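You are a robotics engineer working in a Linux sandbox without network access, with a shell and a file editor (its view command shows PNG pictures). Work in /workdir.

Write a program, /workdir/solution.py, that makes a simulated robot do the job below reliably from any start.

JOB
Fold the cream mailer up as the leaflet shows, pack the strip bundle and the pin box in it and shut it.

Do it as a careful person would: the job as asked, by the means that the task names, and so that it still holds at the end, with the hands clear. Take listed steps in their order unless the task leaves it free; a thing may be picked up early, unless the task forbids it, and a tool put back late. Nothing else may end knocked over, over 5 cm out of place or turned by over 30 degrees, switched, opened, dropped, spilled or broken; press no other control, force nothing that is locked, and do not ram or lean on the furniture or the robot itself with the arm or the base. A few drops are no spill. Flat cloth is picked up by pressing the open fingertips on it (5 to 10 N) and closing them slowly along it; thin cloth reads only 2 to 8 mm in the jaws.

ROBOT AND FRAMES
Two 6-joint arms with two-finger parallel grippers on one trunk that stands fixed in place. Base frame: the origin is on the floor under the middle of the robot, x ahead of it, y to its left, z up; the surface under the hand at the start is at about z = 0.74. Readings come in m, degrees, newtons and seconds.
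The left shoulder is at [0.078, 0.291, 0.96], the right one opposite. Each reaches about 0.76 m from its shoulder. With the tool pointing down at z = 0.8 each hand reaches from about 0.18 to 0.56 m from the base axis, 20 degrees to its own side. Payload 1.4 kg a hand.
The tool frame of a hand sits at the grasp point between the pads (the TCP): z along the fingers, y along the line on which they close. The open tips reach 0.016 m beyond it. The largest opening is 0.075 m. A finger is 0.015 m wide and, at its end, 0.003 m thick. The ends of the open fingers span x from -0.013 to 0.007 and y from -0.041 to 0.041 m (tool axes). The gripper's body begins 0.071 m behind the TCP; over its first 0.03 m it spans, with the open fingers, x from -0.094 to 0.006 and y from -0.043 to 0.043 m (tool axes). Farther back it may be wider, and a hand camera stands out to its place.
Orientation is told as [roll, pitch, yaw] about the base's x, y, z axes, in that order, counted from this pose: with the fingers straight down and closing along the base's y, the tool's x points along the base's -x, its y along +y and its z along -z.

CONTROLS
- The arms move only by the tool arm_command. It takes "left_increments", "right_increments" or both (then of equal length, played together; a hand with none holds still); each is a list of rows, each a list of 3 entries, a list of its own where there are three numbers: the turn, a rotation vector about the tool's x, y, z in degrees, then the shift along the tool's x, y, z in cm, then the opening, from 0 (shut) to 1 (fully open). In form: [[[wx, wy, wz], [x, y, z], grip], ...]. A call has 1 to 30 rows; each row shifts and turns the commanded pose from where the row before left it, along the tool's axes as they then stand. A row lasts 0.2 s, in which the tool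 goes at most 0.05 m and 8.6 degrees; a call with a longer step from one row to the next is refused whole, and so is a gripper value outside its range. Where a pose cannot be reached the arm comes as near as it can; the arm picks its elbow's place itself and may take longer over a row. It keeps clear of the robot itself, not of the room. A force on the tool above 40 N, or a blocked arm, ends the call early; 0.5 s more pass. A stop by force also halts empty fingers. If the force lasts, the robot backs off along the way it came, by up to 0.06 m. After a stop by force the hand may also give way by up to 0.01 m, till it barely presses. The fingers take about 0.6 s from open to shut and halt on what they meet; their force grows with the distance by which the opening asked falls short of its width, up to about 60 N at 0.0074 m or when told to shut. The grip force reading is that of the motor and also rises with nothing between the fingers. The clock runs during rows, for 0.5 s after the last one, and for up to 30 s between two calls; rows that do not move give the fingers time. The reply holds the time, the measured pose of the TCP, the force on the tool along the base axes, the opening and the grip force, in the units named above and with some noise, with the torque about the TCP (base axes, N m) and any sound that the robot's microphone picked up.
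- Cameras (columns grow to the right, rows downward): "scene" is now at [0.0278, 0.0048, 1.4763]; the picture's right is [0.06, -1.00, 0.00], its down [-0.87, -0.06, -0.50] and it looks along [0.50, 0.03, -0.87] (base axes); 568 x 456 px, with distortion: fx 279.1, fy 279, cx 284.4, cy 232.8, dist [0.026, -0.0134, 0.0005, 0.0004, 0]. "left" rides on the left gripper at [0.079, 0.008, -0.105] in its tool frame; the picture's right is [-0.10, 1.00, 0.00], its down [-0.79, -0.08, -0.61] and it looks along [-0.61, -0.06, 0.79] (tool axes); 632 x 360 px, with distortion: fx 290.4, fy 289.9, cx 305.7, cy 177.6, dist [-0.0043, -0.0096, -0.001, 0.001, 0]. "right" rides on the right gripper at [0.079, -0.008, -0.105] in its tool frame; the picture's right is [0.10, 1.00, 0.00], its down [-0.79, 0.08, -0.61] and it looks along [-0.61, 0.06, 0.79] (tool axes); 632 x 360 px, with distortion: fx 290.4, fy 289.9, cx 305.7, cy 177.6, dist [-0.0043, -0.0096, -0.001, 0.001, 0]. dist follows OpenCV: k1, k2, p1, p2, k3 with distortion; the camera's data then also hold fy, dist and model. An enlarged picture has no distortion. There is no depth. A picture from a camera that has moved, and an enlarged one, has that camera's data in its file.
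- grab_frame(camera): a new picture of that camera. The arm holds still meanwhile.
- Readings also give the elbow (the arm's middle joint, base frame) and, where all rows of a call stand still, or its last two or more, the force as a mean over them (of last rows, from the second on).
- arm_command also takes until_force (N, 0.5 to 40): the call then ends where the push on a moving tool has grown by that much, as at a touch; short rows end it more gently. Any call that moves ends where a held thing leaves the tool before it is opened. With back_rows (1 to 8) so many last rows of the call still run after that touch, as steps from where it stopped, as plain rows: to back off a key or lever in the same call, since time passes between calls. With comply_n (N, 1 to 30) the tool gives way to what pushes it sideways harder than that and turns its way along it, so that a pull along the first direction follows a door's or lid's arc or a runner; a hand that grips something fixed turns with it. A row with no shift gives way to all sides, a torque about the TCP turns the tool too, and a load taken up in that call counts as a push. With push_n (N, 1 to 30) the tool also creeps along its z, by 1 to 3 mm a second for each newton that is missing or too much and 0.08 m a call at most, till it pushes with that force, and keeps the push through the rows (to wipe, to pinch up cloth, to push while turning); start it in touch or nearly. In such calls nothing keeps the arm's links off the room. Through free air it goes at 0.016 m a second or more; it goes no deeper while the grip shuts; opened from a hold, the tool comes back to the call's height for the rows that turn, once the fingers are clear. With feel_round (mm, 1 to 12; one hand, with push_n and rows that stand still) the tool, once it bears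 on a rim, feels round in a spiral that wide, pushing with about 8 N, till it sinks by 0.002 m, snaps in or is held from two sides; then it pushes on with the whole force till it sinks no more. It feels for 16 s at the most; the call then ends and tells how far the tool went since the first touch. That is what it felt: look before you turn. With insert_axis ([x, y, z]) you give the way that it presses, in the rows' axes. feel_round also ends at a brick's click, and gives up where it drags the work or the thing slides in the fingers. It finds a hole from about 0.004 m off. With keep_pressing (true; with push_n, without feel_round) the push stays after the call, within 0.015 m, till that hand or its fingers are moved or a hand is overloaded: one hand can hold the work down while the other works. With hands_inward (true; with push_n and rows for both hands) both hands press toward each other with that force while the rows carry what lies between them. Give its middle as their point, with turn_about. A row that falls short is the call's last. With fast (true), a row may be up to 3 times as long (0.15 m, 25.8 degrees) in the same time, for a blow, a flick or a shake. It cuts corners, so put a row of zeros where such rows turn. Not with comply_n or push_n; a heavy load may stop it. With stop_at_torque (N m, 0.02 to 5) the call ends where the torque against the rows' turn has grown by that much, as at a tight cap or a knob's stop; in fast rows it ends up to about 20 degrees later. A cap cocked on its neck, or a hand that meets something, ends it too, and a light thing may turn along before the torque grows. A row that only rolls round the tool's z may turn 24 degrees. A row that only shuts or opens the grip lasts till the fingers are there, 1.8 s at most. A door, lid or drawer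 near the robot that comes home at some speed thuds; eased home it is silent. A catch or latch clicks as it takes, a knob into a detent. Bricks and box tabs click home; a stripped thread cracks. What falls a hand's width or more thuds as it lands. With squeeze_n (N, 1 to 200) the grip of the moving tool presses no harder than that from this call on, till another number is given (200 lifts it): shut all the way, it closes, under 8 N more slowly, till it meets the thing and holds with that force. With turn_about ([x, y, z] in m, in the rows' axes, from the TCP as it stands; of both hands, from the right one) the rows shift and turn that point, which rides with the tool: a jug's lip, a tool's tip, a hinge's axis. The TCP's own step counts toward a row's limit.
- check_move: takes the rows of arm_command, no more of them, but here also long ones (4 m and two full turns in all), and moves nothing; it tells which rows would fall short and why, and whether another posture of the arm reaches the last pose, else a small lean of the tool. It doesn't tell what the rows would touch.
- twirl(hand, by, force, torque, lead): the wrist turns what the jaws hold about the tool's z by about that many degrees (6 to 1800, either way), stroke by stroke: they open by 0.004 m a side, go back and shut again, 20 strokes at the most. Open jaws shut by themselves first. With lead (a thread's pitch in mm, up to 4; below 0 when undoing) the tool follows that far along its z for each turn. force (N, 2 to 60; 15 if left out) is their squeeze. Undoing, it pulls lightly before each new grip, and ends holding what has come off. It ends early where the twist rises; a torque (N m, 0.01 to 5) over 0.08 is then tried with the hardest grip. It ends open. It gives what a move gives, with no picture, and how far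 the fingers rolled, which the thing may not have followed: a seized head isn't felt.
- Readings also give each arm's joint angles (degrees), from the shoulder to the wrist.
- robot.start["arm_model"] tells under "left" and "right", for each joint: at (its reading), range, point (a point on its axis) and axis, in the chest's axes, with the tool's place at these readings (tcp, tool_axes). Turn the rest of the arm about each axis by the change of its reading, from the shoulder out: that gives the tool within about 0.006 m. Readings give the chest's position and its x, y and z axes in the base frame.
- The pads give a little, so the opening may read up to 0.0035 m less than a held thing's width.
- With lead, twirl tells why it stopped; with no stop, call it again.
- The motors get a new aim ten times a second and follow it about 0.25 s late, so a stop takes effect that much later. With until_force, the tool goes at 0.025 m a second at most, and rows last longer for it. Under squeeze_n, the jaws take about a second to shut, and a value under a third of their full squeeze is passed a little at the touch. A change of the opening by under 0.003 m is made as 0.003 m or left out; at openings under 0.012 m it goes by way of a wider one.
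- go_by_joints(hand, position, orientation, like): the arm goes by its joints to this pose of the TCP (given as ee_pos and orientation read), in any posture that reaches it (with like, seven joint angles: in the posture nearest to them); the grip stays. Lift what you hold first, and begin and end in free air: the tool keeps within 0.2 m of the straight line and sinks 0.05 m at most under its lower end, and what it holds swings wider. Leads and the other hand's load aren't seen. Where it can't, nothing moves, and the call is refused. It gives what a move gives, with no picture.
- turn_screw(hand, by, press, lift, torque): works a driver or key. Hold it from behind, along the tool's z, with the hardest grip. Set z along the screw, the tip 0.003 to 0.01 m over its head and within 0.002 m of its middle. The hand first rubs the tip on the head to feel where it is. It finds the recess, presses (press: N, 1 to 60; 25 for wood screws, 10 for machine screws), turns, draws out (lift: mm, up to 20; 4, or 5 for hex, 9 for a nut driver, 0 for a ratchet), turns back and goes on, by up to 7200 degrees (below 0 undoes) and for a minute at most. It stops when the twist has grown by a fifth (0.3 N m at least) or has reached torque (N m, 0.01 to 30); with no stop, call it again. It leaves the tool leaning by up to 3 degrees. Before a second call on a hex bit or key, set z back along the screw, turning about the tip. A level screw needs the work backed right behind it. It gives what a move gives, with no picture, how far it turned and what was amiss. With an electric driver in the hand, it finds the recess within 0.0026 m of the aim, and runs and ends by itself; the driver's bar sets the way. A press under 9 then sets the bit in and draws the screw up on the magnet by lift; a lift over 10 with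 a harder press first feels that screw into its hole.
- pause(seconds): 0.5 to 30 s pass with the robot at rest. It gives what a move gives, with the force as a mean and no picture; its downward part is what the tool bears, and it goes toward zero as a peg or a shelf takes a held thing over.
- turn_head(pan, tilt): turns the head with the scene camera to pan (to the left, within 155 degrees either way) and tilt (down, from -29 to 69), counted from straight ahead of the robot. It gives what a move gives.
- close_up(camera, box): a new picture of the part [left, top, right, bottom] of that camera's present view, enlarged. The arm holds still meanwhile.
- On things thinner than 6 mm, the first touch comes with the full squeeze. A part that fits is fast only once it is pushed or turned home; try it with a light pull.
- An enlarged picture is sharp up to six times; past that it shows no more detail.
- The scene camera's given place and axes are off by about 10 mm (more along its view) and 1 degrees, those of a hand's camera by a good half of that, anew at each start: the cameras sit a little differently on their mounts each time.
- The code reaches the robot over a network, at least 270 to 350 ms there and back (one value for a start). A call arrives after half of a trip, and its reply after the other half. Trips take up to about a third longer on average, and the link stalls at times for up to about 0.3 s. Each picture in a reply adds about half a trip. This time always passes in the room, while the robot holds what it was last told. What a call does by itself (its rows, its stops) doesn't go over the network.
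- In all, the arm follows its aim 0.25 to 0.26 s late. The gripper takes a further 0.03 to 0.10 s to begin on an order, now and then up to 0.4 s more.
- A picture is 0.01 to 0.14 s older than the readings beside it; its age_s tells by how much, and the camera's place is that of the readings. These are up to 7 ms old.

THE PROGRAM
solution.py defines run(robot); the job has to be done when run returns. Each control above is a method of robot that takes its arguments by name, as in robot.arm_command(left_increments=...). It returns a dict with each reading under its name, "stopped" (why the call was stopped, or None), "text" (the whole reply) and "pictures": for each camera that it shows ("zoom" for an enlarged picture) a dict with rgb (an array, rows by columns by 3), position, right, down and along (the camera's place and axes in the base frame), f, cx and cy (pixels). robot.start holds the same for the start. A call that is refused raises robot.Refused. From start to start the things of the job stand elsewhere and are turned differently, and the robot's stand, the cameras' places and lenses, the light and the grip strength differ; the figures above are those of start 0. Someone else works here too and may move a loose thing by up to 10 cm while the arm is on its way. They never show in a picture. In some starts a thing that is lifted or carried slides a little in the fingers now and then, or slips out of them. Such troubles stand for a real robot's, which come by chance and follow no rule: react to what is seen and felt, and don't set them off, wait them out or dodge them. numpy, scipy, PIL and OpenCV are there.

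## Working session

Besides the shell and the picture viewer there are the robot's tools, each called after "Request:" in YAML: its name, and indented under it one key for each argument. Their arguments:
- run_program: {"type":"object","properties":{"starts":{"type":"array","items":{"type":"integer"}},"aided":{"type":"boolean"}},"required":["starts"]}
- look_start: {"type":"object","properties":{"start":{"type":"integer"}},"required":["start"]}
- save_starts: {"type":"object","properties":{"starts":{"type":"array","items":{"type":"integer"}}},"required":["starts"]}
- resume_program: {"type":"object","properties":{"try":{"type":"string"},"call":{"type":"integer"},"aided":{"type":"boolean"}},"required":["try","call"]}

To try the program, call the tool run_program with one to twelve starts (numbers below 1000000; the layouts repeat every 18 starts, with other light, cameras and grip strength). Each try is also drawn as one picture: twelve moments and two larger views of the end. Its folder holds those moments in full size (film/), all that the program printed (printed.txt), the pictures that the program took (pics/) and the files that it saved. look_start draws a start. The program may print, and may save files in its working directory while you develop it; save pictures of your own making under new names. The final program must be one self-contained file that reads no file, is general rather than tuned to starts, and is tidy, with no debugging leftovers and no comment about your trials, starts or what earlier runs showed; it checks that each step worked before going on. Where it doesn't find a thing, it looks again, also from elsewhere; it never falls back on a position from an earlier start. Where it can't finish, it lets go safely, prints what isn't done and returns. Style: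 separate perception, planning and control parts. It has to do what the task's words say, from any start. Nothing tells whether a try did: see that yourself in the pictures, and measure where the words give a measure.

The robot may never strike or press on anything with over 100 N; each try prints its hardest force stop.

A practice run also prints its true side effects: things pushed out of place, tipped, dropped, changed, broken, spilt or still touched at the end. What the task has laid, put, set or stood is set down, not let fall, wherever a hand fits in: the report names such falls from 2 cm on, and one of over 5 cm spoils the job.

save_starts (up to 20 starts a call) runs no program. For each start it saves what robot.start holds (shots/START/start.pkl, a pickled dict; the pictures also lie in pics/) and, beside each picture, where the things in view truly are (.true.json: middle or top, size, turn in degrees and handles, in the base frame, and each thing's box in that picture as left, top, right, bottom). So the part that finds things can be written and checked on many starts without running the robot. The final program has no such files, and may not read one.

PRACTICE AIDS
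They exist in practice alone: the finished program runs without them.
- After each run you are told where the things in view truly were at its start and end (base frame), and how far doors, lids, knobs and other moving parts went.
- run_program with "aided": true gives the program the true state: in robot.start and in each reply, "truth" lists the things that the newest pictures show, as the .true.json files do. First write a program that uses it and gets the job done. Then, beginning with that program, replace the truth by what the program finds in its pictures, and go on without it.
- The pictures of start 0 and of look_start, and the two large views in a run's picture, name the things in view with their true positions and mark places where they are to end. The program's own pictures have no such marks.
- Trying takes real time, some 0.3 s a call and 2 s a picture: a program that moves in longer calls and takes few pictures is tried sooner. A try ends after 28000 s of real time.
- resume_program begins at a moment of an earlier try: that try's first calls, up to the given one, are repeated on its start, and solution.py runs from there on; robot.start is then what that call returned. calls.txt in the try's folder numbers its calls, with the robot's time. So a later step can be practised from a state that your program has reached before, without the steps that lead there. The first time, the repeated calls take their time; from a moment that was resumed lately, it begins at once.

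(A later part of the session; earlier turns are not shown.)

```bash
cd /workdir && cat src/g_job.py
```

```text
# What the opening reads (m) with a thing in the jaws.
GRIP_WIDTHS = {'front wall': (0.001, 0.005), 'lid': (0.001, 0.005), 'tuck flap': (0.001, 0.005), 'side wall': (0.007, 0.011),
               **{name: ((width - 5) * MM, (width + 3) * MM) for name, (_, width, _) in ITEMS.items()}}

# The tries at seating a side wall's tabs: the squeeze (N) and the fingertips' height (mm).
STROKES = [(14, 20), (14, 27), (20, 33), (9, 24)]

# A step of the job: what it is for, the creases that it may leave at any angle, and how it is done.
Step = namedtuple('Step', 'text creases action')


class Job:
    def __init__(self, robot):
        self.link = Link(robot)
        self.hands = {-1: Arm(self.link, 'left'), 1: Arm(self.link, 'right')}
        self.left, self.right = self.hands.values()
        self.eyes, self.planner = Eyes(self.link), None
        self.grips, self.picked = {}, None
        self.pans = [12, 0, 25]

    @property
    def box(self):
        return self.eyes.box

    # ------------------------------------------------------------ moving

    def wait(self, seconds):
        self.link.call('pause', seconds=seconds)

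    def other(self, arm):
        return self.right if arm is self.left else self.left

    def room(self, arm):
        return Room(self.box, self.eyes.around, self.other(arm))

    def go(self, arm, stop):
        """Takes a hand to a stop (base frame) by a free way."""
        q, spare = arm.solve(stop.T)
        if spare < -LEEWAY:
            raise Trouble(f'the {arm.side} arm does not reach')
        arm.swing(self.room(arm).route(arm, q, max(stop.width, arm.width)) if self.planner else [q], stop.width)
        if arm.adrift or arm.miss() > 0.008:
            arm.regain()

    def park(self, arm):
        out = level(55 * np.sign(arm.base[1]))
        stop = Stop(arm.stand @ pose(upright(-out), arm.base + 0.25 * out + Z), arm.width)
        if apart(stop.T, arm.last.T) > 0.02:
            self.go(arm, stop)

    def approach(self, arm, aim, ranges=None):
        """Takes a hand to the stop that aim() gives in the mailer's frame and looks from there, till the mailer is where it was taken to be."""
        for _ in range(3):
            self.go(arm, placed(self.box.T, [aim()])[0])
            if self.eyes.look(arm, ranges) < 0.015:
                return
        raise Trouble('the mailer does not stay put')

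    def play(self, arm, stops, **options):
        """Runs through stops given in the mailer's frame; the first is gone to in a straight line."""
        stops = placed(self.box.T, stops)
        arm.follow(line(arm.last, stops[0], 0.008, 4) + stops[1:], **options)

    def together(self, ways):
        """Takes both hands through their stops ({arm: stops}, equally many, in the base frame) in step."""
        rows = {arm: [] for arm in ways}
        for legs in zip(*[zip([arm.last] + stops, stops) for arm, stops in ways.items()]):
            count = max(len(line(a, b, 0.012, 4)) for a, b in legs)
            for arm, (a, b) in zip(ways, legs):
                rows[arm] += line(a, b, least=count)
        self.link.drive({arm: arm.orders(stops) for arm, stops in rows.items()})

    def near(self, *names, by=10):
        return {name: (self.box.angles[name] - by, self.box.angles[name] + by) for name in names}

    # ------------------------------------------------------------ gripping the mailer

    def holds(self, arm, what):
        """Whether a hand was shut on a thing and its opening bears that out."""
        return self.grips.get(arm) == what and GRIP_WIDTHS[what][0] < arm.read('width') < GRIP_WIDTHS[what][1]

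    def gripped(self, arm, what):
        """Notes what a hand has been shut on, and makes sure that it holds it."""
        self.grips[arm] = what
        if not self.holds(arm, what):
            raise Trouble(f'the {arm.side} hand does not hold the {what}')

    def take(self, arm, what, fork, way, ranges=None):
        """Puts the jaws astride a panel, along the stop that fork(shut) gives, and shuts them."""
        if self.grips.get(arm) != what:
            self.let_go(arm)
            self.approach(arm, lambda: backed(fork(False), way), ranges)
            self.play(arm, through([backed(fork(False), way), fork(False), fork(True)], 0.01) + [fork(True)] * 4)
        self.gripped(arm, what)

    def take_front(self):
        """The left hand grips the raised front wall and stands it upright."""
        if self.grips.get(self.left) != 'front wall':
            steepness = self.planner.front_steepness(self.box)
            self.take(self.left, 'front wall', lambda shut: front_reach(self.box.angles['front'], steepness, shut), 0.06, {'front': (25, 95)})
            self.play(self.left, [front_fork(angle, push=-4 * Z) for angle in np.linspace(max(self.box.angles['front'], steepness), 90, 8)])
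            self.box.angles['front'] = 90

    def take_side(self, side):
        self.take(self.hands[side], 'side wall', lambda shut: mirrored([side_pinch(0 if shut else 0.035, height=30)], side)[0], 0.06)

    def take_tuck(self, side):
        fork = lambda shut: tuck_fork(side, self.box.angles['lid'], self.box.angles['tuck'], 0 if shut else 0.04)
        self.take(self.hands[side], 'tuck flap', fork, 0.045, self.near('lid', 'tuck'))

    def press(self, arm, force):
        """The hand that holds the mailer presses it on the table."""
        arm.follow(line(arm.last, arm.last._replace(push=-force * Z), least=3))

    def let_go(self, arm):
        """Opens a hand that holds the mailer and draws it back along its fingers."""
        if arm in self.grips:
            way = 0.045 if self.grips.pop(arm) == 'tuck flap' else 0.065
            opened = [Stop(arm.last.T, width) for width in (arm.width, 0.012, 0.022, 0.03, 0.03)]
            arm.follow(opened + line(opened[-1], backed(opened[-1], way)))

    def carry(self, side, work):
        """The hand that holds the mailer slides it to the best place for a work, once the other hand is off it."""
        arm, goal = self.hands[side], self.planner.better_place(work, self.box.T, 4)
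        self.let_go(self.hands[-side])
        if goal is not None:
            self.park(self.hands[-side])
            held = inverse(self.box.T) @ arm.last.T
            way = self.planner.way(self.box, goal, {side: [Stop(held, 0)]})
            arm.follow([Stop(T @ held, arm.width) for T in way])
            self.box.T = goal
            self.gripped(arm, self.grips[arm])
            self.eyes.look()

    # ------------------------------------------------------------ getting ready

    def survey(self):
        for arm in self.hands.values():
            self.park(arm)
        self.pans.append(self.pans.pop(0))
        self.eyes.survey(self.pans[-1])
        self.planner = Planner(self.hands, self.eyes.around)

    def calibrate(self, arm):
        """Learns an arm's errors from its camera's pictures of the flat blank."""
        sightings = []
        self.park(self.other(arm))
        for T in lookouts(arm, self.box.at(0, 45), self.room(arm), 6, 0.065):
            if arm.solve(T)[1] < 0:
                continue
            self.go(arm, Stop(T, OPEN))
            if not sightings:
                self.eyes.measure_mount(arm)
            camera = self.eyes.sight(arm, rough=len(sightings) < 2)
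            if camera is not None:
                sightings.append((arm.angles(), camera))
                arm.calibrate(sightings)
        self.park(arm)
        if len(sightings) < 4 or self.eyes.look() > 0.005:
            raise Trouble(f'the {arm.side} camera does not make out the mailer')

    def lay_blank(self):
        """Slides the flat blank, with two fingertips on it, to where its front and back walls are within reach."""
        arm, margin = self.left, 10
        for _ in range(16):
            goal = self.planner.better_place(wall_work(), self.box.T, margin)
            if goal is None:
                return
            if apart(goal, self.box.T) < 0.02:
                margin += 20    # the arm's give swallows most of so short a slide
            way = self.planner.way(self.box, goal, {}, 0.003)[:32]
            grip = self.planner.slide_grip(self.box, way)
            self.go(arm, placed(self.box.T, [moved(grip, 0.04 * Z)])[0])
            if self.eyes.look(arm) < 0.015:
                way = way @ inverse(way[0]) @ self.box.T
                self.play(arm, through([moved(grip, 0.04 * Z), grip], 0.01))
                stops = slide_stops(way, grip, 12)
                arm.follow(stops + line(moved(stops[-1], 0), moved(stops[-1], 0.04 * Z), 0.015))
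                self.box.T = way[len(way) * 3 // 4]
                self.eyes.look(arm)
        raise Trouble('the blank does not slide')

    # ------------------------------------------------------------ front and back walls

    def raise_wall(self, wall, enough):
        """Pinches a wall between its edge and the floor and swings it up, till it stays up far enough."""
        arm, span = self.left, WALL_PINCHES[wall][2] + 0.005
        wide = span + (0.008 if wall == 'front' else 0.0055)
        lean = lambda: -3 if wall == 'front' else max(-3, self.box.angles[wall] - 10)
        pinch = lambda tilt, force, opening, asked=None: wall_pinch(wall, tilt, opening, force, asked or opening)
        self.lay_blank()
        for _ in range(7):
            self.approach(arm, lambda: moved(pinch(lean(), 0, wide), Z * 0.055), {wall: (0, 70)})
            rest, start = self.box.angles[wall], lean()
            if rest > enough:
                return
            top, width = min(58, 88 - rest + start), span * math.cos(math.radians(rest - start))
            self.play(arm, [moved(pinch(start, 0, wide), Z * h) for h in (0.045, 0.035, 0.025, 0.017, 0.01, 0.005)]
                      + [pinch(start, force, wide) for force in (0, 7, 14, 20, 20)])
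            self.play(arm, [pinch(start, 20, w, width - 0.012) for w in np.linspace(wide - 0.002, width, 5)], squeeze_n=14)
            self.play(arm, [pinch(tilt, 20, width, width - 0.012) for tilt in np.linspace(start, top, 20)])
            self.wait(3)
            self.box.angles[wall] = springs_back_to(top + rest - start)
            back = [pinch(top + s * (lean() - top), 15, width + s * (wide - width)) for s in np.linspace(0, 1, 9)]
            self.play(arm, back + through([moved(back[-1], Z * 0.002), backed(back[-1], 0.05)]), squeeze_n=200)
        raise Trouble(f'the {wall} wall does not come up')

    def fold_back(self):
        """Grips the raised lid and folds the back wall far past square by it, so that it stays square."""
        arm, rest = self.left, lambda: self.box.angles['back']
        if rest() > 78:
            return
        if rest() < 22:
            self.raise_wall('back', 22)
        self.approach(arm, lambda: lid_reach(rest(), 0.068), self.near('back'))
        start = max(rest(), 48)
        self.play(arm, through([lid_reach(rest(), 0.068), lid_reach(rest(), 0)], 0.012))
        self.play(arm, through([lid_reach(rest(), 0), lid_fork(start)], 0.008) + [lid_fork(start)] * 3)
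        self.gripped(arm, 'lid')
        self.box.angles['back'] = start
        self.carry(-1, bend_work())
        self.play(arm, [lid_bend(back) for back in np.r_[np.arange(start, 140, 3.5), np.linspace(140, 156, 10)]])
        self.wait(7)
        self.play(arm, [lid_fork(back, push=-2 * Z) for back in np.linspace(150, 90, 16)])
        self.box.angles.update({'back': 88, 'ear_b+': -18, 'ear_b-': -18})
        self.carry(-1, front_work())
        self.play(arm, [lid_fork(90, w) for w in (0, 0.01, 0.03, 0.055, 0.055)] + through([lid_fork(90, 0.055), lid_fork(90, 0.055, out=0.07)], 0.012))
        self.grips.pop(arm)
        self.eyes.look(arm, {'back': (40, 100)})
        if rest() < 78:
            raise Trouble('the back wall does not stay up')

    # ------------------------------------------------------------ ears and side walls

    def steady(self, side, work):
        """The other hand holds the mailer down where some work on one side of it can be done."""
        if side > 0:
            self.take_front()
        else:
            self.take_side(1)
        self.carry(-side, work)
        self.press(self.hands[-side], 10)

    def fold_flap(self, side, flap, enough, first):
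        """Pushes an ear or a wing well past square, from a first angle on and farther each time, till it stays in far enough."""
        arm, name = self.hands[side], sided(flap, side)
        sweep = lambda start, end: flap_sweep(self.box.angles, flap, side, start, end)
        ranges = lambda: {name: (-30, 115), **self.near(PANELS[name][0], by=12)}
        self.approach(arm, lambda: sweep(self.box.angles[name], first)[0][0], ranges())
        for top in range(first, 171, 6):
            if self.box.angles[name] > enough:
                return
            way, stops = sweep(self.box.angles[name], top)
            self.play(arm, through(way, 0.012) + stops)
            self.wait(5)
            self.box.angles[name] = rest = springs_back_to(top - 6)
            self.play(arm, sweep(top, rest - 10)[1] + through(sweep(rest - 10, top)[0][::-1], 0.012))
            self.eyes.look(arm, ranges())
        if self.box.angles[name] < enough:
            raise Trouble(f'the flap {name} does not stay in')

    def fold_ears(self, side):
        self.steady(side, ear_work(side))
        for ear in ('ear_b', 'ear_f'):
            if self.box.angles[sided(ear, side)] < 82:
                self.fold_flap(side, ear, 82, 158)

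    def stand_back(self):
        """Pushes the back wall upright again."""
        arm, rest = self.right, self.box.angles['back']
        way = [backed(wing_push(rest, 0.012), 0.04), wing_push(rest, 0.012)]
        self.go(arm, placed(self.box.T, way)[0])
        self.play(arm, through(way) + [wing_push(back) for back in np.linspace(rest, 95, 10)] + [wing_push(95)] * 3
                  + through([wing_push(95), wing_push(80), backed(wing_push(80), 0.05)], 0.01))
        self.box.angles['back'] = 86

    def shovel(self, side):
        """The holding hand tips the mailer, and the other gets under the side flap and lifts it."""
        arm, holder = self.hands[side], self.hands[-side]
        self.approach(arm, lambda: course(SHOVEL, side)[0])
        held = placed(inverse(self.box.T), [holder.last])[0]
        tipping = lambda *angles: [tipped(held, side, angle) for angle in angles]
        self.play(holder, tipping(0, 0, 2, 4, 6, 8))
        self.play(arm, through(course(SHOVEL, side), 0.01))
        self.together({arm: placed(self.box.T, course(SIDE_UP[:2], side)), holder: placed(self.box.T, tipping(6, 0))})
        self.box.T = self.planner.place(roll_work(side))[0]
        self.together({arm: placed(self.box.T, course(SIDE_UP[2:3], side)), holder: placed(self.box.T, tipping(0))})
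        self.press(holder, 8)
        self.gripped(holder, self.grips[holder])
        self.box.angles[sided('outer', side)] = 40
        self.eyes.look(arm, {sided('outer', side): (20, 60), sided('top', side): (0, 25), sided('inner', side): (0, 25)})

    def roll_side(self, side):
        """Raises a side flap, rolls it over the ears and seats its tabs; the hand ends holding the double wall."""
        arm, fold = self.hands[side], lambda name: self.box.angles[sided(name, side)]
        if self.box.locked(side):
            return
        if fold('inner') > 85 and fold('outer') > 80:
            self.take_side(side)
            return self.seat_side(side, stands=True)
        again = fold('top') + fold('inner') > 80
        if again:
            self.steady(side, roll_work(side))
        else:
            self.fold_ears(side)
        if side > 0:
            self.stand_back()
        if again:
            self.approach(arm, lambda: course(SIDE_AGAIN, side)[0])
        else:
            self.shovel(side)
        self.play(arm, through(course(SIDE_AGAIN if again else SIDE_UP[2:] + SIDE_OVER, side), 0.008, 4))
        if arm.miss() > 0.015:
            raise Trouble('the side wall does not roll over')
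        self.seat_side(side)

    def make_way(self, side):
        """The holding hand gets out of the way of the one that pinches a side wall. Till one side is locked, it still has to keep the front wall upright."""
        holder = self.hands[-side]
        if self.grips.get(holder) == 'front wall':
            opened, fork = front_fork(90, 0.016), front_fork(90, aside=True)
            self.play(holder, [opened] * 2 + line(opened, fork._replace(width=opened.width), 0.005, 3) + [fork] * 3 + [fork._replace(push=-8 * Z)] * 2)
            self.gripped(holder, 'front wall')
        else:
            self.let_go(holder)
            self.park(holder)

    def seat_side(self, side, stands=False):
        """Pinches a rolled wall together and rocks the pinch, which drags the inner wall down, till both tabs click home.

        Without the clicks, only a wall that has been seen to stand by itself counts as done."""
        arm, clicks = self.hands[side], self.link.clicks + 2
        play = lambda stops, **options: self.play(arm, mirrored(stops, side), **options)
        pinch = lambda width, force, rock=0: side_pinch(width, -force * Z, height, rock)
        self.box.angles.update({sided(name, side): angle for name, angle in PINCHED.items()})
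        for stroke, (squeeze, height) in enumerate(STROKES):
            play([pinch(width, 3) for width in (0.015, 0.008, 0, 0, 0)] + [pinch(0, force) for force in (6, 9, 12, 12)], squeeze_n=200)
            self.gripped(arm, 'side wall')
            self.box.T = self.box.T @ pose(np.eye(3), X * (carried(inverse(self.box.T) @ arm.pose(), TIP)[0] - 0.09 * side))
            if not stroke:
                self.make_way(side)
            for start, rock in ((0, 9), (9, 12), (12, 15)):
                play([pinch(0, 12, angle) for angle in np.r_[start, start, np.arange(start, rock, 1.5), rock, rock, rock]], squeeze_n=squeeze)
                if self.link.clicks >= clicks:
                    break
            if stands or self.link.clicks >= clicks:
                self.box.angles.update(finished(side))
            play([pinch(0, 3, rock)] + [pinch(0.018, 0, rock)] * 2 + [pinch(0.018, 0, angle) for angle in np.linspace(rock, 0, 5)], squeeze_n=200)
            if self.box.locked(side):
                play([pinch(0, 0)] * 4)
                self.eyes.look()
                return
        raise Trouble('the tabs do not click')

    # ------------------------------------------------------------ packing

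    def locate(self, name):
        """Where an item lies: by the head's camera or, failing that, by the right hand's from over its last place."""
        found = self.eyes.find(name)
        if found is None:
            for T in lookouts(self.right, self.eyes.items[name][:3, 3], self.room(self.right), 2):
                if found is None:
                    self.go(self.right, Stop(T, OPEN))
                    found = self.eyes.find(name, self.right)
            self.park(self.right)
        if found is None:
            raise Trouble(f'the {name} is not to be seen')
        return found

    def make_room(self, name):
        """Sees to it that the mailer stands where the right hand reaches into it with the items still to pack."""
        work = pack_work({other: self.planner.pick(self.eyes.items[other]) for other in list(ITEMS)[list(ITEMS).index(name):]})
        if self.left in self.grips or self.planner.better_place(work, self.box.T, 20) is not None:
            self.take_side(-1)
            self.carry(-1, work)
            self.let_go(self.left)
        self.park(self.left)

    def pick_up(self, name):
        """Takes an item and lifts it a little. Gives the tool's tilt along it."""
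        arm, (length, width, _) = self.right, np.array(ITEMS[name]) * MM
        for _ in range(4):
            item, tilt = self.planner.pick(self.eyes.items[name])
            self.go(arm, Stop(shifted(item @ item_grip(tilt), 0.06 * Z), OPEN))
            found = self.eyes.find(name, arm)
            if found is None:
                raise Trouble(f'the {name} is no longer to be seen')
            seen = min((found @ pose(turn(Z, end), 0) for end in (0, 180)), key=lambda T: apart(T, item))
            if apart(seen, item) < 0.018:
                break
        else:
            raise Trouble(f'the {name} does not stay put')
        self.picked = grip = Stop(seen @ item_grip(tilt), width + 0.022)
        arm.follow(through([arm.last, moved(grip, 0.04 * Z), grip], 0.01) + [grip._replace(width=width + 0.008)] * 2)
        arm.follow([grip._replace(width=0.0)] * 6, squeeze_n=18)
        self.gripped(arm, name)
        arm.load = np.c_[carried(inverse(item_grip(tilt)), lattice(np.linspace(-0.4, 0.4, 4) * length, (-0.012, 0.012), (0,)).reshape(-1, 3)), np.full(8, 0.012)]
        arm.follow(line(arm.last, moved(arm.last, 0.042 * Z), 0.01))
        self.gripped(arm, name)
        return tilt

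    def release(self, arm):
        """Opens the jaws a little on an item that has been set down, and lifts the hand off it."""
        width = ITEMS[self.grips.pop(arm)][1] * MM
        opened = [Stop(arm.last.T, width + more) for more in (0.002, 0.005, 0.005, 0.005)]
        arm.load = arm.load[:0]
        arm.follow(opened + line(opened[-1], moved(opened[-1], 0.08 * Z), 0.01), squeeze_n=200)

    def pack(self, name):
        """Takes an item from the tray and sets it down in its place in the mailer."""
        arm = self.right
        self.let_go(arm)
        self.park(arm)
        if lies_packed(self.box, name, self.locate(name)):
            return
        self.make_room(name)
        tilt = self.pick_up(name)
        over = packed(name, tilt, OVER_WALL)
        beside = moved(over, mm(170, -20, 5))
        self.go(arm, placed(self.box.T, [beside])[0])
        self.eyes.look()
        self.gripped(arm, name)
        down = through([over, packed(name, tilt, 0.008)], 0.008) + [packed(name, tilt, 0.004), packed(name, tilt)]
        self.play(arm, through([beside, over], 0.015) + down + [packed(name, tilt, push=-2 * Z)] * 2)
        self.gripped(arm, name)
        if arm.miss() > 0.02:
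            raise Trouble(f'the {name} does not go in')
        self.eyes.items[name] = self.box.T @ pose(np.eye(3), mm(0, PACKING[name][0], 10))
        self.release(arm)
        self.park(arm)
        self.eyes.look()
        if not lies_packed(self.box, name, self.locate(name)):
            raise Trouble(f'the {name} does not lie in the mailer')

    # ------------------------------------------------------------ the lid

    def fold_tuck(self):
        """The right hand folds the tuck flap past square and lets it come back, still holding it."""
        self.take_side(-1)
        self.carry(-1, lid_work())
        self.press(self.left, 8)
        self.take_tuck(1)
        bent = lambda tuck: tuck_fork(1, np.interp(tuck, (50, 105), (0, -13)), tuck, push=0.018 * tuck * Y)
        self.play(self.right, [bent(tuck) for tuck in np.linspace(self.box.angles['tuck'], 105, 24)])
        self.wait(4)
        self.play(self.right, [tuck_fork(1, lid, tuck) for lid, tuck in np.linspace((-10, 100), (0, 48), 12)])
        self.box.angles.update(lid=0, tuck=48)
        self.gripped(self.right, 'tuck flap')

    def fold_wing(self, side):
        self.let_go(self.hands[side])
        self.take_tuck(-side)
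        self.press(self.hands[-side], 6)
        self.fold_flap(side, 'wing', 87.5, 151)

    def shut_lid(self):
        """Lowers the lid, turns the tuck flap in behind the front wall and presses the lid home."""
        arm, fold = self.left, lambda name: self.box.angles[name]
        self.let_go(arm)
        self.park(self.right)
        if fold('lid') < 70:
            self.approach(arm, lambda: lid_down(fold('lid'), fold('tuck'))[0], self.near('lid', 'tuck'))
            self.play(arm, through(lid_down(fold('lid'), fold('tuck')), 0.005, 3))
            pressing = [lid_press(*row) for row in LID_HOME]
        else:
            pressing = [backed(lid_press(70, 0, 62, 0), 0.02), lid_press(*LID_HOME[-1])]
            self.approach(arm, lambda: pressing[0])
        self.play(arm, pressing[:1] * 2 + through(pressing, 0.005, 3) + pressing[-1:] * 3)
        self.wait(8)
        self.play(arm, through([lid_press(90, 0, 62, 0), backed(lid_press(90, 0, 62, 0), 0.07)]))
        self.box.angles.update(SHUT)
        self.park(arm)
        self.eyes.look(None, spans('lid', 'tuck'))
        if fold('lid') < 86 or fold('tuck') < 75:
            raise Trouble('the lid does not stay shut')

    # ------------------------------------------------------------ the whole job

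    def withdraw(self, arm):
        """Takes a hand off whatever it holds or touches; an item is put back where it was taken."""
        what = self.grips.get(arm)
        if what in ITEMS and arm.read('width') > GRIP_WIDTHS[what][0]:
            down = self.picked._replace(width=0.0)
            arm.follow(line(arm.last, moved(arm.last, Z * max(0, TABLE + 0.1 - arm.last.T[2, 3])), 0.01))
            self.go(arm, moved(down, 0.042 * Z))
            arm.follow(line(arm.last, down, 0.008))
            return self.release(arm)
        arm.load = arm.load[:0]
        self.grips.pop(arm, None)
        width = float(arm.read('width'))
        if width > 0.001:
            springy = width > 0.006 and not (self.box and self.box.locked(1 if arm is self.right else -1))
            width = OPEN if springy else min(OPEN, width + 0.025)
        here = Stop(arm.last.T, width)
        near = self.box and self.room(arm).gaps(arm, arm.wanted, width)[0] < 0.015
        stops = [here] * 3 + (through([here, backed(here, 0.06), moved(backed(here, 0.06), 0.04 * Z)], 0.01) if near else [])
        arm.follow(list(itertools.takewhile(lambda stop: arm.solve(stop.T)[1] > -LEEWAY, stops)) or [here], squeeze_n=200)

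    def clear(self, keep_hold):
        """Takes the hands away. The one that has held the mailer longest goes last, or keeps its hold if that is sound."""
        last = next(iter(self.grips), self.left)
        first = self.other(last)
        actions = [(self.withdraw, first), (self.park, first), (self.withdraw, last), (self.park, last), (self.park, first)]
        if keep_hold and any(self.holds(last, what) for what in ('front wall', 'side wall', 'tuck flap')):
            del actions[2:]
        for action, arm in actions:
            try:
                action(arm)
            except Trouble as trouble:
                print(f'while clearing the {arm.side} hand: {trouble}')

    def attempt(self, step):
        """Does a step; where it fails, clears the hands, looks afresh and tries again. Tells whether it was done."""
        for tried in range(6):
            try:
                if tried and self.planner:
                    self.eyes.look(None, spans(*step.creases))
                step.action()
                return True
            except Trouble as trouble:
                print(f'{step.text}: {trouble}')
                self.clear(keep_hold=tried % 2 == 0)
        return False

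    def steps(self):
        step = lambda text, creases, method, *arguments: Step(text, creases, functools.partial(method, *arguments))
        ears = lambda side: ['front', 'back', sided('ear_b', side), sided('ear_f', side)]
        return [step('find the mailer and the things to pack', [], self.survey),
                step('calibrate the left arm', [], self.calibrate, self.left),
                step('slide the blank within reach', [], self.lay_blank),
                step('calibrate the right arm', [], self.calibrate, self.right),
                step('raise the front wall', ['front'], self.raise_wall, 'front', 42),
                step('raise the back wall', ['back', 'lid'], self.fold_back),
                step('fold the right ears in', ears(1), self.fold_ears, 1),
                step('roll the right wall', ['outer+'] + ears(1), self.roll_side, 1),
                step('fold the left ears in', ears(-1), self.fold_ears, -1),
                step('roll the left wall', ['outer-'] + ears(-1), self.roll_side, -1),
                *[step(f'pack the {name}', [], self.pack, name) for name in ITEMS],
                step('fold the tuck flap', ['lid', 'tuck'], self.fold_tuck),
                step('fold the left wing', ['lid', 'tuck', 'wing-'], self.fold_wing, -1),
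                step('fold the right wing', ['lid', 'tuck', 'wing+'], self.fold_wing, 1),
                step('shut the lid', ['lid', 'tuck'], self.shut_lid)]


def run(robot):
    job = Job(robot)
    undone = list(itertools.dropwhile(job.attempt, job.steps()))
    print('Not done: ' + '; '.join(step.text for step in undone) if undone else 'The mailer is folded, packed and shut.')
```

```bash
cd /workdir && cat src/d_steps.py && cat seat.sh dev/dev.py brief.sh && ls runs | tail -12
```

```text
# ================================================================ planning: the folds, in the mailer's frame
FRONT_CREASE, BACK_CREASE = mm(0, -56.5), mm(0, 56.5)


def fingertip(side, width):
    """The tip of one finger (side: +1 or -1 along the tool's y)."""
    return TIP + Y * side * (width / 2 + 0.001)


# Where a flat wall is pinched: the side of the floor it is on, x along its crease (mm), and how far its edge lies from the crease.
WALL_PINCHES = {'front': (-1, -35, 0.0585), 'back': (1, -109, 0.056)}


def wall_pinch(wall, tilt, width, force, asked):
    """One fingertip bears on the board just inside a wall's crease; the other stands beyond the wall's edge."""
    side, x, _ = WALL_PINCHES[wall]
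    at = fingertip(-side, width)
    T = tool_at(turn(side * X, tilt) @ tool_axes(-Z, -X), mm(x, side * 50.5, 1.5), at)
    return Stop(T, asked, -(0.2 * side * Y + Z) * force, at)


def front_fork(front, width=0.0, push=np.zeros(3), steeper=0.0, aside=False):
    """The jaws astride the front wall, which stands at an angle; the tool may be steeper than the wall, or lean well out of the other hand's way."""
    x, slant = (-64, -34) if aside else (-50, -24)
    grip = tool_at(turn(Z, slant) @ tool_axes(Y, -X), mm(x, -80))
    return Stop(swung(-X, front, FRONT_CREASE) @ swung(-X, steeper, mm(0, -97)) @ grip, width, push)


def front_reach(front, steepness, shut=False):
    """The jaws that take the front wall, with the tool no flatter than some angle; as they shut they bring the wall to it."""
    steeper = max(0, steepness - front)
    return front_fork(front + steeper) if shut else front_fork(front, 0.03 + 0.0006 * steeper, steeper=steeper)


def lid_fork(back, width=0.0, push=np.zeros(3), steeper=0.0, out=0.0):
    """The jaws astride the lid's left corner, with lid and back wall in line; or drawn out past its edge by some way."""
    R = turn(Z, 22) @ tool_axes(-Y, -X)
    grip = tool_at(turn(X, steeper) @ R, mm(-54, 205) + level(150) * out)
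    return Stop(swung(X, back, BACK_CREASE) @ grip, width, push)


def lid_reach(rest, out):
    """The open jaws on their way to a lid that rests low; the tool stays steeper than the lid to clear the table."""
    steeper = max(0, 48 - rest)
    return moved(lid_fork(rest, 0.055, steeper=steeper, out=out), -Z * 0.0004 * steeper)


def lid_bend(back):
    """The grip on the lid while it folds the back wall; far over, it pushes near the crease so as not to bend the lid."""
    stop = lid_fork(back, push=-Z * np.interp(back, (80, 120, 135, 155), (2.5, 4, 4.5, 12)))
    near_crease = Mailer(np.eye(4), {'back': back}).at(-54, np.interp(back, (125, 150), (205, 135)), 0, 'back')
    return stop._replace(at=carried(inverse(stop.T), near_crease))


def mirrored(stops, side):
    """Stops laid out for the mailer's right side (+1), for either side."""
    flip, swap = np.diag([side, 1, 1, 1.0]), np.diag([1, side, 1, 1.0])
    return [Stop(flip @ stop.T @ swap, stop.width, stop.push * [side, 1, 1], stop.at * [1, side, 1]) for stop in stops]


def from_side(tilt, lean, spin=0):
    """The tool's turn when it comes from the right (tilt) and from the front (lean); spin takes its camera from the front to the right."""
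    return turn(Y, tilt) @ turn(X, lean) @ turn(Z, spin) @ tool_axes(-Z, -Y)


def surface(parts, step=0.002):
    """Points along all lines between the corners of convex parts."""
    return np.vstack([np.linspace(a, b, 2 + int(np.linalg.norm(b - a) / step)) for part in parts
                      for i, a in enumerate(part) for b in part[:i]])


FINGERS = surface([hand_parts(0.0)[k] for k in (0, 1, 4, 5)])


def bearing_on(box, panel, R, x, y, gap=0.0):
    """The shut hand, turned so, with its tip behind a point (mm) of a panel and just touching the panel's outer face."""
    F = box.frames()[panel]
    T = tool_at(R, carried(F, mm(x, y)))
    points = carried(inverse(F) @ T, FINGERS)
    depth = points[in_polygon(points[:, :2], SHAPE.outline[panel]), 2].max()
    return Stop(shifted(T, -F[:3, 2] * (depth + HALF + gap)), 0.0)


# For each flap that is swept round: where it is pushed (mm on the blank) and how hard (N), and the tool's
# tilt, lean and spin with the flap at 0, 90 and 156 degrees. The left ones are given as their mirror images.
SWEEPS = {'ear_b': ((128, 73), 1.4, (40, 18, -40), (42, 26, -34), (45, 37, -35)),
          'ear_f': ((128, -80), 1.4, (31, 3, 20), (49, 18, -16), (43, 1, -46)),
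          'wing+': ((121, 180), 2.6, (62, -3, 65), (73, 0, 58), (71, 38, 64)),
          'wing-': ((121, 192), 2.6, (21, 16, -90), (36, 18, -88), (58, 15, -107))}


def flap_sweep(angles, flap, side, start, end):
    """An ear or a wing pushed round from one angle to another: the way up to it, and the sweep."""
    point, force, *turns = SWEEPS.get(flap) or SWEEPS[sided(flap, side)]

    def stop(angle, gap=0.0):
        R = from_side(*(np.interp(angle, (0, 90, 156), values) for values in zip(*turns)))
        box = Mailer(np.eye(4), {**angles, flap + '+': angle})
        push = box.frames()[flap + '+'][:3, 2] * force * np.interp(angle - start, (0, 20, 150), (0, 0.7, 1))
        return bearing_on(box, flap + '+', R, *point, gap)._replace(push=push * (end > start))

    way = [backed(stop(start, 0.012), 0.04), stop(start, 0.012)]
    return mirrored(way, side), mirrored([stop(a) for a in np.linspace(start, end, 2 + int(abs(end - start) / 7))], side)


def wing_push(back, gap=0.0):
    """The shut hand behind the right wing, to push the lid and the back wall upright."""
    return bearing_on(Mailer(np.eye(4), {'back': back}), 'wing+', from_side(85, 12, 25), 110, 160, gap)


def tipped(stop, side, angle):
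    """The stop of a hand that holds the mailer and tips it, so that one side comes off the table."""
    return Stop(swung(-side * Y, angle, mm(-93 * side, 0)) @ stop.T, 0.0)


# A side wall's way up and over: the leading fingertip's x, y and z (mm), the tool's tilt, the opening (mm), and the push along x and z (N).
SHOVEL = [(258, -62, 63, 45, 4, 0, 0), (205, -28, 10, 45, 4, 0, 0)]
SIDE_UP = [(196, -24, 30, 48, 4, -0.3, 1), (182, -18, 52, 52, 4, -0.7, 1.3), (164, -12, 74, 52, 4, -1, 1.2), (142, -12, 90, 50, 4, -1.3, 0.8),
           (120, -12, 99, 50, 4, -1.5, 0.4), (99, -12, 102, 50, 14, -1.5, 0)]
SIDE_OVER = [(80, -12, 99, 50, 42, -2, -0.5), (66, -12, 91, 48, 62, -2, -1.7), (56, -12, 80, 38, 58, -1.5, -2.7), (51, -12, 66, 26, 52, -0.5, -3.3),
             (50, -12, 52, 18, 50, 0.5, -3.5), (54, -12, 38, 11, 45, 0.5, -3.5), (63, -12, 26, 4, 35, 0, -3), (76, -12, 20, 0, 21, 0, -3)]
# Where a flap that was rolled before has sprung back, the open jaws come astride it and push it upright.
SIDE_AGAIN = [(130, -12, 122, 45, 68, 0, 0), (100, -12, 88, 45, 68, 0, 0), (72, -12, 90, 48, 62, -2, 0)] + SIDE_OVER[2:]


def side_stop(x, y, z, tilt, opening, push_x, push_z):
    width = opening * MM
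    return Stop(tool_at(from_side(tilt, 25), mm(x, y, z), TIP + Y * width / 2), width, np.array([push_x, 0, push_z]))


def side_pinch(width=0.0, push=np.zeros(3), height=20, rock=0.0):
    """The jaws astride the right double wall; rocked inward, they drag its inner half down."""
    return Stop(swung(-Y, rock, mm(90, 0, 40)) @ tool_at(from_side(0, 25), mm(90, -12, height)), width, push)


def standing(lid, tuck):
    """The mailer with its walls up, at the origin."""
    return Mailer(np.eye(4), {**LOCKED, 'lid': lid, 'tuck': tuck})


def tuck_fork(side, lid, tuck, width=0.0, push=np.zeros(3)):
    """The jaws of the right (+1) or the left hand astride the tuck flap."""
    x, slant = (50, -55) if side > 0 else (-45, 20)
    return Stop(standing(lid, tuck).frames()['tuck'] @ tool_at(turn(Z, slant) @ tool_axes(-Y, X), mm(x, 255)), width, push)


def lid_tool(pitch):
    return turn(X, pitch) @ turn(Y, -20) @ tool_axes(-Z, X)


def ridge_pinch(lid, tuck, gap, force):
    """The jaws over the ridge between lid and tuck flap: one fingertip on the flap, the other finger a gap (mm) behind the lid."""
    box, R = standing(lid, tuck), lid_tool(np.interp(lid, (10, 69), (0, 44)))
    face, on_tuck = box.frames()['lid'], box.at(-15, 259.5, -1.5, 'tuck')
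    width = (carried(inverse(face), on_tuck)[2] + HALF + gap * MM) / abs(R[:, 1] @ face[:3, 2])
    at = TIP + mm(-5, 0) + Y * width / 2
    return Stop(tool_at(R, on_tuck, at), width, -force * Z, at)


def lid_down(lid, tuck):
    """The jaws come down over that ridge, fold the tuck flap far in by closing, and lower the lid with it."""
    first = ridge_pinch(lid, tuck, 16, 0)
    folding = [ridge_pinch(lid + more, max(tuck, fold), gap, force) for more, fold, gap, force in ((2, 70, 12, 2), (5, 90, 6, 4), (8, 108, 0, 5))]
    return [backed(first, 0.025), first] + folding + [ridge_pinch(low, fold, 0, force) for low, fold, force in np.linspace((min(lid + 10, 69), 124, 5), (69, 128, 3), 5)]


# Then the rear fingertip alone presses the lid home: its fold, the tool's pitch, the opening (mm) and the push down (N).
LID_HOME = [(69, 40, 44, 2), (70, 25, 50, 2), (72, 10, 54, 2), (80, 5, 62, 3), (90, 0, 62, 5), (90, 0, 62, 9)]


def lid_press(lid, pitch, opening, force):
    at = fingertip(-1, opening * MM) + mm(-5, 0)
    return Stop(tool_at(lid_tool(pitch), standing(lid, 90).at(-15, 195, -2, 'lid'), at), opening * MM, -force * Z, at)


# The panels by which the flat blank may be slid: x and y (mm), the camera's side (degrees), and the panel's radius (mm).
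SLIDING_PANELS = [(123, 0, 0, 65), (-123, 0, 0, 65), (187, 0, 0, 60), (-187, 0, 0, 60), (0, -84, 90, 95), (0, 86, 90, 95), (0, 251, 90, 80), (0, 0, 0, 110)]


def sliding(x, y, spin):
    """Both open fingertips on the flat blank."""
    return Stop(tool_at(upright(level(spin)), mm(x, y, 1.5)), 0.072)


def slide_stops(way, grip, force):
    """The stops, in the base frame, that press on the blank and slide it along a way; each pushes ahead against the table's friction."""
    poses = way @ grip.T
    ahead = [Stop(T, grip.width, force * (0.35 * unit(step) - Z)) for T, step in zip(poses[1:], np.diff(poses[:, :3, 3], axis=0) + 1e-9)]
    return [Stop(poses[0], grip.width, -share * force * Z) for share in (0.3, 0.6, 1)] + ahead + [Stop(poses[-1], grip.width, -0.4 * force * Z)]


# Where each item goes across the mailer's floor (mm), and how far it is rocked to keep the hand off the walls (degrees).
PACKING = {'strip bundle': (32, 22), 'pin box': (-18, -5)}
OVER_WALL = 0.088


def item_grip(tilt):
    """The tool in the frame of an item that it holds, leaning along it."""
    return tool_at(turn(Y, tilt) @ upright(X), mm(4, 0, -3), TIP + X * 0.006)


def packed(name, tilt, height=0.0, width=0.0, push=np.zeros(3)):
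    """The hand with an item that stands on one long edge in its place, or some way above it and a little to the front."""
    (y, rock), (_, half_width, half_height) = PACKING[name], np.array(ITEMS[name]) / 2
    T = swung(X, rock, mm(0, y - half_width * np.sign(rock), 1.5)) @ pose(np.eye(3), mm(0, y, 1.5 + half_height))
    return Stop(shifted(T @ item_grip(tilt), Z * height - Y * min(height / 2, 0.004)), width, push)


#!/bin/bash
cd /workdir; sed -n '/roll_sid/,$p' runs/$(ls runs | tail -1)/log.txt | grep -v '^==\|^---' | sed -E 's/ +/ /g; s/ (wing[+-]|lid|tuck|top-|outer-|inner-|ear_b-|ear_f\+|ear_b\+|outer\+)=-?[0-9]+\b//g; s/<lambda>//' | cut -c1-${1:-170}
# ---- development helpers
import pickle, os, glob, sys, types, builtins, traceback
class _Mod(types.ModuleType):
    def __getattr__(self, k):
        try: return globals()[k]
        except KeyError: raise AttributeError(k)
def _hook():
    sys.modules['<run_path>'] = _Mod('<run_path>')
if __name__ == '<run_path>':
    def print(*a, **k):
        with open('log.txt', 'a') as f: builtins.print(*a, file=f, **k)
else: _hook()
def upgrade(S):
    if not hasattr(S, 'to_heap'):
        P = lattice(S.xs, S.ys); x = P[..., 0]; behind = S.to_tall < 0; bearing = np.degrees(np.arctan2(P[..., 1] - .005, x - .028))
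        S.to_heap, S.to_tall = S.to_tall, S.distances(behind & np.isin(np.rint(bearing), np.rint(bearing[behind & (x > 0.87), None]) + np.arange(-3, 4)))
    return S
def dump(x, name): _hook(); pickle.dump(x, open(name, 'wb'))
np.set_printoptions(precision=2, suppress=True, linewidth=200)
TRUE = {'front': 'front wall', 'back': 'back wall', 'lid': 'lid', 'tuck': 'tuck flap'}
for _t, _w in (('+', 'right'), ('-', 'left')):
    TRUE.update({'ear_f' + _t: _w + ' front ear', 'ear_b' + _t: _w + ' back ear', 'outer' + _t: _w + ' outer wall', 'top' + _t: _w + ' wall top', 'inner' + _t: _w + ' inner wall', 'wing' + _t: _w + ' lid wing'})
def things(reply): return {t['name'].replace('cream mailer ', ''): t for t in reply.get('truth', [])}
def true_angles(reply):
    t = things(reply); return {k: t[n]['now'] for k, n in TRUE.items() if n in t}
def true_pose(reply):
    m = things(reply)['cream mailer']; return pose(turn(Z, m['yaw']), np.r_[m['centre'][:2], 0.7415])
def overlay(mailer, view, scale=1):
    im = cv2.resize(view.rgb, None, fx=scale, fy=scale, interpolation=cv2.INTER_CUBIC).copy()
    im[cv2.resize(view.hidden.astype(np.uint8), None, fx=scale, fy=scale) > 0, 2] = 90
    e = seek_edges(mailer, view, 2)
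    for p, good in zip((e.uv + 0.5) * scale - 0.5, e.found & (np.abs(e.offsets) < 1.5)):
        cv2.circle(im, tuple(np.rint(p * 8).astype(int)), 9, (0, 200, 0) if good else (255, 0, 0), -1, cv2.LINE_AA, 3)
    return im
_call = Link.call
def _logged(self, name, **kw):
    r = _call(self, name, **kw); self.n = getattr(self, 'n', 0) + 1
    if 'truth' in r: self.truth = r
    for l in r['text'].split('\n'):
        k = l.split(':')[0]
        if name in ('arm_command', 'pause', 'go_by_joints') and not any(k.endswith(e) for e in ('time_s', 'ee_pos', 'orientation', 'wrist_force', 'mean force', 'torque', 'width', 'gripper_force', 'joint angles', 'elbow', 'z of', 'chest position', 'chest axes', 'tilt', 'pressing with')): print('   #', self.n, l[:250])
    return r
Link.call = _logged
HIDE = set()
def ang(link, *names):
    a = {k: v for k, v in true_angles(link.truth).items() if k not in HIDE}; m = things(link.truth).get('cream mailer')
    return ' '.join(f'{k}={v:.0f}' for k, v in a.items() if (k in names if names else abs(v) > 0.7)) + (f" | {m['centre']} {m['yaw']} t{m['tilt']}" if m else '')
def show(arm, tag=''):
    d = untwist(arm.pose(), arm.pose_at(arm.wanted), carried(arm.pose(), TIP))
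    print(f'{arm.link.n:3d} {tag:10s} miss', (d[3:] * 1000).round(1), np.degrees(d[:3]).round(1), 'F', arm.read('wrist_force'), 'w', arm.read('width'), 'g', arm.read('gripper_force'), ang(arm.link))
def _key(r): return '/workdir/states/%.1f_%s.pkl' % (r['time_s'], '_'.join('%.4f' % x for x in list(r['left_ee_pos']) + list(r['right_ee_pos'])))
def save(job, tag):
    link = job.link; link.call('pause', seconds=0.5); robot = link.robot; link.robot = None
    reading, truth = link.reading, link.__dict__.pop('truth', None); head = job.eyes.head
    for k in ('rgb', 'smooth', 'light', 'tint', 'redness', 'warm', 'card', 'blue'): setattr(head, k, None)
    dump(job, _key(reading)); link.robot = robot
    if truth: link.truth = truth
    print(f'== checkpoint {tag}: call {link.n}', os.path.basename(_key(reading)))
def load(robot):
    if not robot.start['time_s']: return None
    want = np.r_[robot.start['time_s'] * 0.003, robot.start['left_ee_pos'], robot.start['right_ee_pos']]
    far = lambda f: np.linalg.norm(np.array(os.path.basename(f)[:-4].split('_'), float) * [0.003, 1, 1, 1, 1, 1, 1] - want)
    name = min(glob.glob('/workdir/states/*.pkl'), key=far); print('resumed from', name, round(far(name), 4))
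    _hook(); job = pickle.load(open(name, 'rb')); job.link.robot = robot; job.link.reading = robot.start; job.link.n = 0; job.eyes.around and upgrade(job.eyes.around); job.link.__dict__.setdefault('clicks', 0)
    return job
VERBOSE, FIX = [False], [False]
_play = Job.play
def _shown(self, arm, stops, **kw):
    _play(self, arm, stops, **kw)
    if VERBOSE[0]: show(arm, arm.side[0] + ' ' + sys._getframe(1).f_code.co_name[:8])
Job.play = _shown
def slim(v):
    return dict(jpg=cv2.imencode('.png', v.rgb)[1], hidden=np.packbits(v.hidden), **{k: getattr(v, k).copy() for k in ('told', 'T', 'f', 'c', 'dist', 'spread')}, tint=getattr(v, 'tt', 0))
def fat(d):
    T = d['told']; v = View(dict(rgb=cv2.imdecode(d['jpg'], 1), right=T[:3, 0], down=T[:3, 1], along=T[:3, 2], position=T[:3, 3], f=d['f'][0], fy=d['f'][1], cx=d['c'][0], cy=d['c'][1], dist=d['dist']))
    v.T, v.spread = d['T'].copy(), d['spread']; v.hidden = np.unpackbits(d['hidden'])[:v.hidden.size].reshape(v.hidden.shape) > 0
    return v.weigh(d['tint'])
_masked = Eyes.masked
def _kept(self, view, camera):
    v = _masked(self, view, camera); v.tt = self.tints[camera]; KEPT.append((v, slim(v)))
    r = self.link.reading
    TRUTHS.update(things(getattr(self.link, 'truth', {})))
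    return v
KEPT, TRUTHS = [], {}
Eyes.masked = _kept
def true_box(eyes):
    if 'cream mailer' not in TRUTHS: return None
    t = {'truth': [dict(v, name=k) for k, v in TRUTHS.items()]}
    return Mailer(getattr(eyes, 'G', np.eye(4)) @ true_pose(t), {**eyes.box.angles, **true_angles(t)})
_look = Eyes.look
def _looked(self, arm=None, free=None):
    m = self.box; m = Mailer(m.T, m.angles); KEPT.clear(); TRUTHS.clear(); far = _look(self, arm, free); r = self.box; t = true_box(self)
    err = (untwist(r.T, t.T, t.T[:3, 3]) / spread(1, 1))[2:5].round(1) if t else ''
    known = true_angles({'truth': [dict(v, name=k) for k, v in TRUTHS.items()]})
    off = {k: v for k, v in known.items() if k not in (free or {}) and abs(v - r.angles[k]) > 5}
    print(f'{self.link.n:3d}  look {arm.side[0] if arm else "-"}', *[f'{a}/{b}' for a, b in r.support], f'moved {far * 1000:.0f} err', err, ' '.join(f'{n}={r.angles[n]:.0f}({known.get(n, np.nan):.0f})' for n in free or {}), '|', ' '.join(f'{n}={r.angles[n]:.0f}({v:.0f})' for n, v in off.items()))
    dump((dict(T=m.T, angles=m.angles), [d for v, d in KEPT], free, t and dict(T=t.T, angles=t.angles, known=known), sys._getframe(1).f_code.co_name + '/' + sys._getframe(2).f_code.co_name), f'look_{self.link.n:03d}.pkl')
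    if FIX[0] and t and (apart(t.T, r.T) > .006 or any(abs(known.get(k, r.angles[k]) - r.angles[k]) > 5 for k in free or {})):
        print('     FIXED'); self.box = Mailer(t.T if apart(t.T, r.T) > .006 else r.T, {**r.angles, **{k: known[k] for k in free or {} if k in known}}); far = apart(m.T, self.box.T)
    return far
Eyes.look = _looked
_survey = Eyes.survey
def _surveyed(self, pan):
    TRUTHS.clear(); _survey(self, pan); t = true_box(self)
    if t: self.G = self.box.T @ inverse(t.T)
    print('survey', self.box.support, spot_of(self.box.T), 'front', round(self.around.front, 3), [item_err(self, n) for n in ITEMS])
Eyes.survey = _surveyed
def item_err(eyes, n):
    if n not in TRUTHS: return None
    t = TRUTHS[n]; T = eyes.items[n]
    return (*((T[:3, 3] - carried(eyes.G, t['centre'])) * 1000).round().astype(int).tolist(), round((heading(T[:3, 0]) - heading(eyes.G[:3, 0]) - t['yaw'] + 90) % 180 - 90))
_find = Eyes.find
def _found(self, name, arm=None):
    KEPT.clear(); TRUTHS.clear()
    try: T = _find(self, name, arm)
    finally: dump((name, [d for v, d in KEPT], dict(TRUTHS), getattr(self, 'G', None)), f'find_{self.link.n:03d}.pkl')
    print(f'{self.link.n:3d}  find', name, len(KEPT), T is not None and (spot_of(T), item_err(self, name))); return T
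Eyes.find = _found
_place = Planner.place
def _placed(self, work):
    T, c = _place(self, work); line = ('     place', spot_of(T).round(3).tolist(), round(float(c)), 'strain', round(float(self.strain(work)(spot_of(T)))))
    if line != LASTP[0]: print(*line)
    LASTP[0] = line; return T, c
LASTP = [0]
Planner.place = _placed
_cal = Job.calibrate
def _calibrated(self, arm):
    try: _cal(self, arm)
    finally: print('   cal', arm.side, arm.offset.round(1), (untwist(arm.stand, np.eye(4), arm.base + Z) / spread(1, 1)).round(1))
Job.calibrate = _calibrated
def snap(job, r=.2): job.eyes.from_head(job.box.at(0, 20, 40), r)
def trouble(job, e):
    print('TROUBLE', e, [f'{f.name}:{f.lineno}' for f in traceback.extract_tb(e.__traceback__) if not f.name.startswith('_')])
    if job.box: snap(job, .3); print('    ', ang(job.link) if hasattr(job.link, 'truth') else '', [a.read('width').item() for a in job.link.arms])
_clear = Job.clear
def _cleared(self, keep_hold):
    e = sys.exc_info()[1]
    if e: trouble(self, e)
    _clear(self, keep_hold)
Job.clear = _cleared
def steps(robot, last=99, verbose=(), fix=False, retry=True):
    job = load(robot) or Job(robot); FIX[0] = fix
    for k, step in list(enumerate(job.steps()))[getattr(job, 'next', 0):last + 1]:
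        print(f'--- {k} {step.text}  t={job.link.reading["time_s"]:.0f}'); VERBOSE[0] = k in verbose
        if retry:
            if not job.attempt(step): print('GAVE UP'); return job
        else:
            try: step.action()
            except Trouble as e: trouble(job, e); return job
        job.next = k + 1; save(job, k); HIDE.update(set(FOLDS) - set(job.box.loose()))
    HIDE.clear(); print('END', ang(job.link) if hasattr(job.link, 'truth') else '', job.link.reading['time_s'])
    return job
_drive = Link.drive
CHUNK = [0, None, ()]
def _chunked(self, orders, **kw):
    n, job, names = CHUNK
    if not n or sys._getframe(1).f_code.co_name == 'swing': return _drive(self, orders, **kw)
    total = len(next(iter(orders.values()))[0])
    for i in range(0, total, n):
        _drive(self, {a: (q[i:i + n], w[i:i + n]) for a, (q, w) in orders.items()}, **kw)
        t = things(self.truth); B = job.eyes.G @ true_pose(self.truth) if 'cream mailer' in t else job.box.T
        tips = ' '.join(f'{a.side[0]}{(carried(inverse(B) @ a.pose(), TIP) * 1000).round().astype(int)} w{a.read("width") * 1000:.0f} F{(B[:3, :3].T @ a.read("wrist_force")).round().astype(int)}' for a in self.arms if a in orders)
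        print(f'{self.n:3d}', tips, ang(self, *names).split('|')[0], 'box', (untwist(B, job.box.T, B[:3, 3]) / spread(1, 1))[2:5].round().astype(int), 't', t.get('cream mailer', {}).get('tilt'))
Link.drive = _chunked
def chunk(job, n, *names): CHUNK[:] = n, job, names
#!/bin/bash
# brief.sh [run]: troubles of the newest run(s)
cd /workdir; p=${1:-$(ls runs | tail -1 | cut -d_ -f1)}
for d in runs/${p}_*; do echo "=== $d"; awk '/^--- /{s=$0} /TROUBLE/{print s; print; getline; print; next} /GAVE UP|^END|while clearing|Error/{print}' $d/log.txt | cut -c1-${W:-220} | head -${N:-14}; grep -A8 Traceback $d/printed.txt | tail -6 | cut -c1-200; done
087_start58
087_start62
087_start63
087_start64
087_start65
087_start66
087_start69
087_start70
088_start54
089_start54
090_start54
091_start54
```

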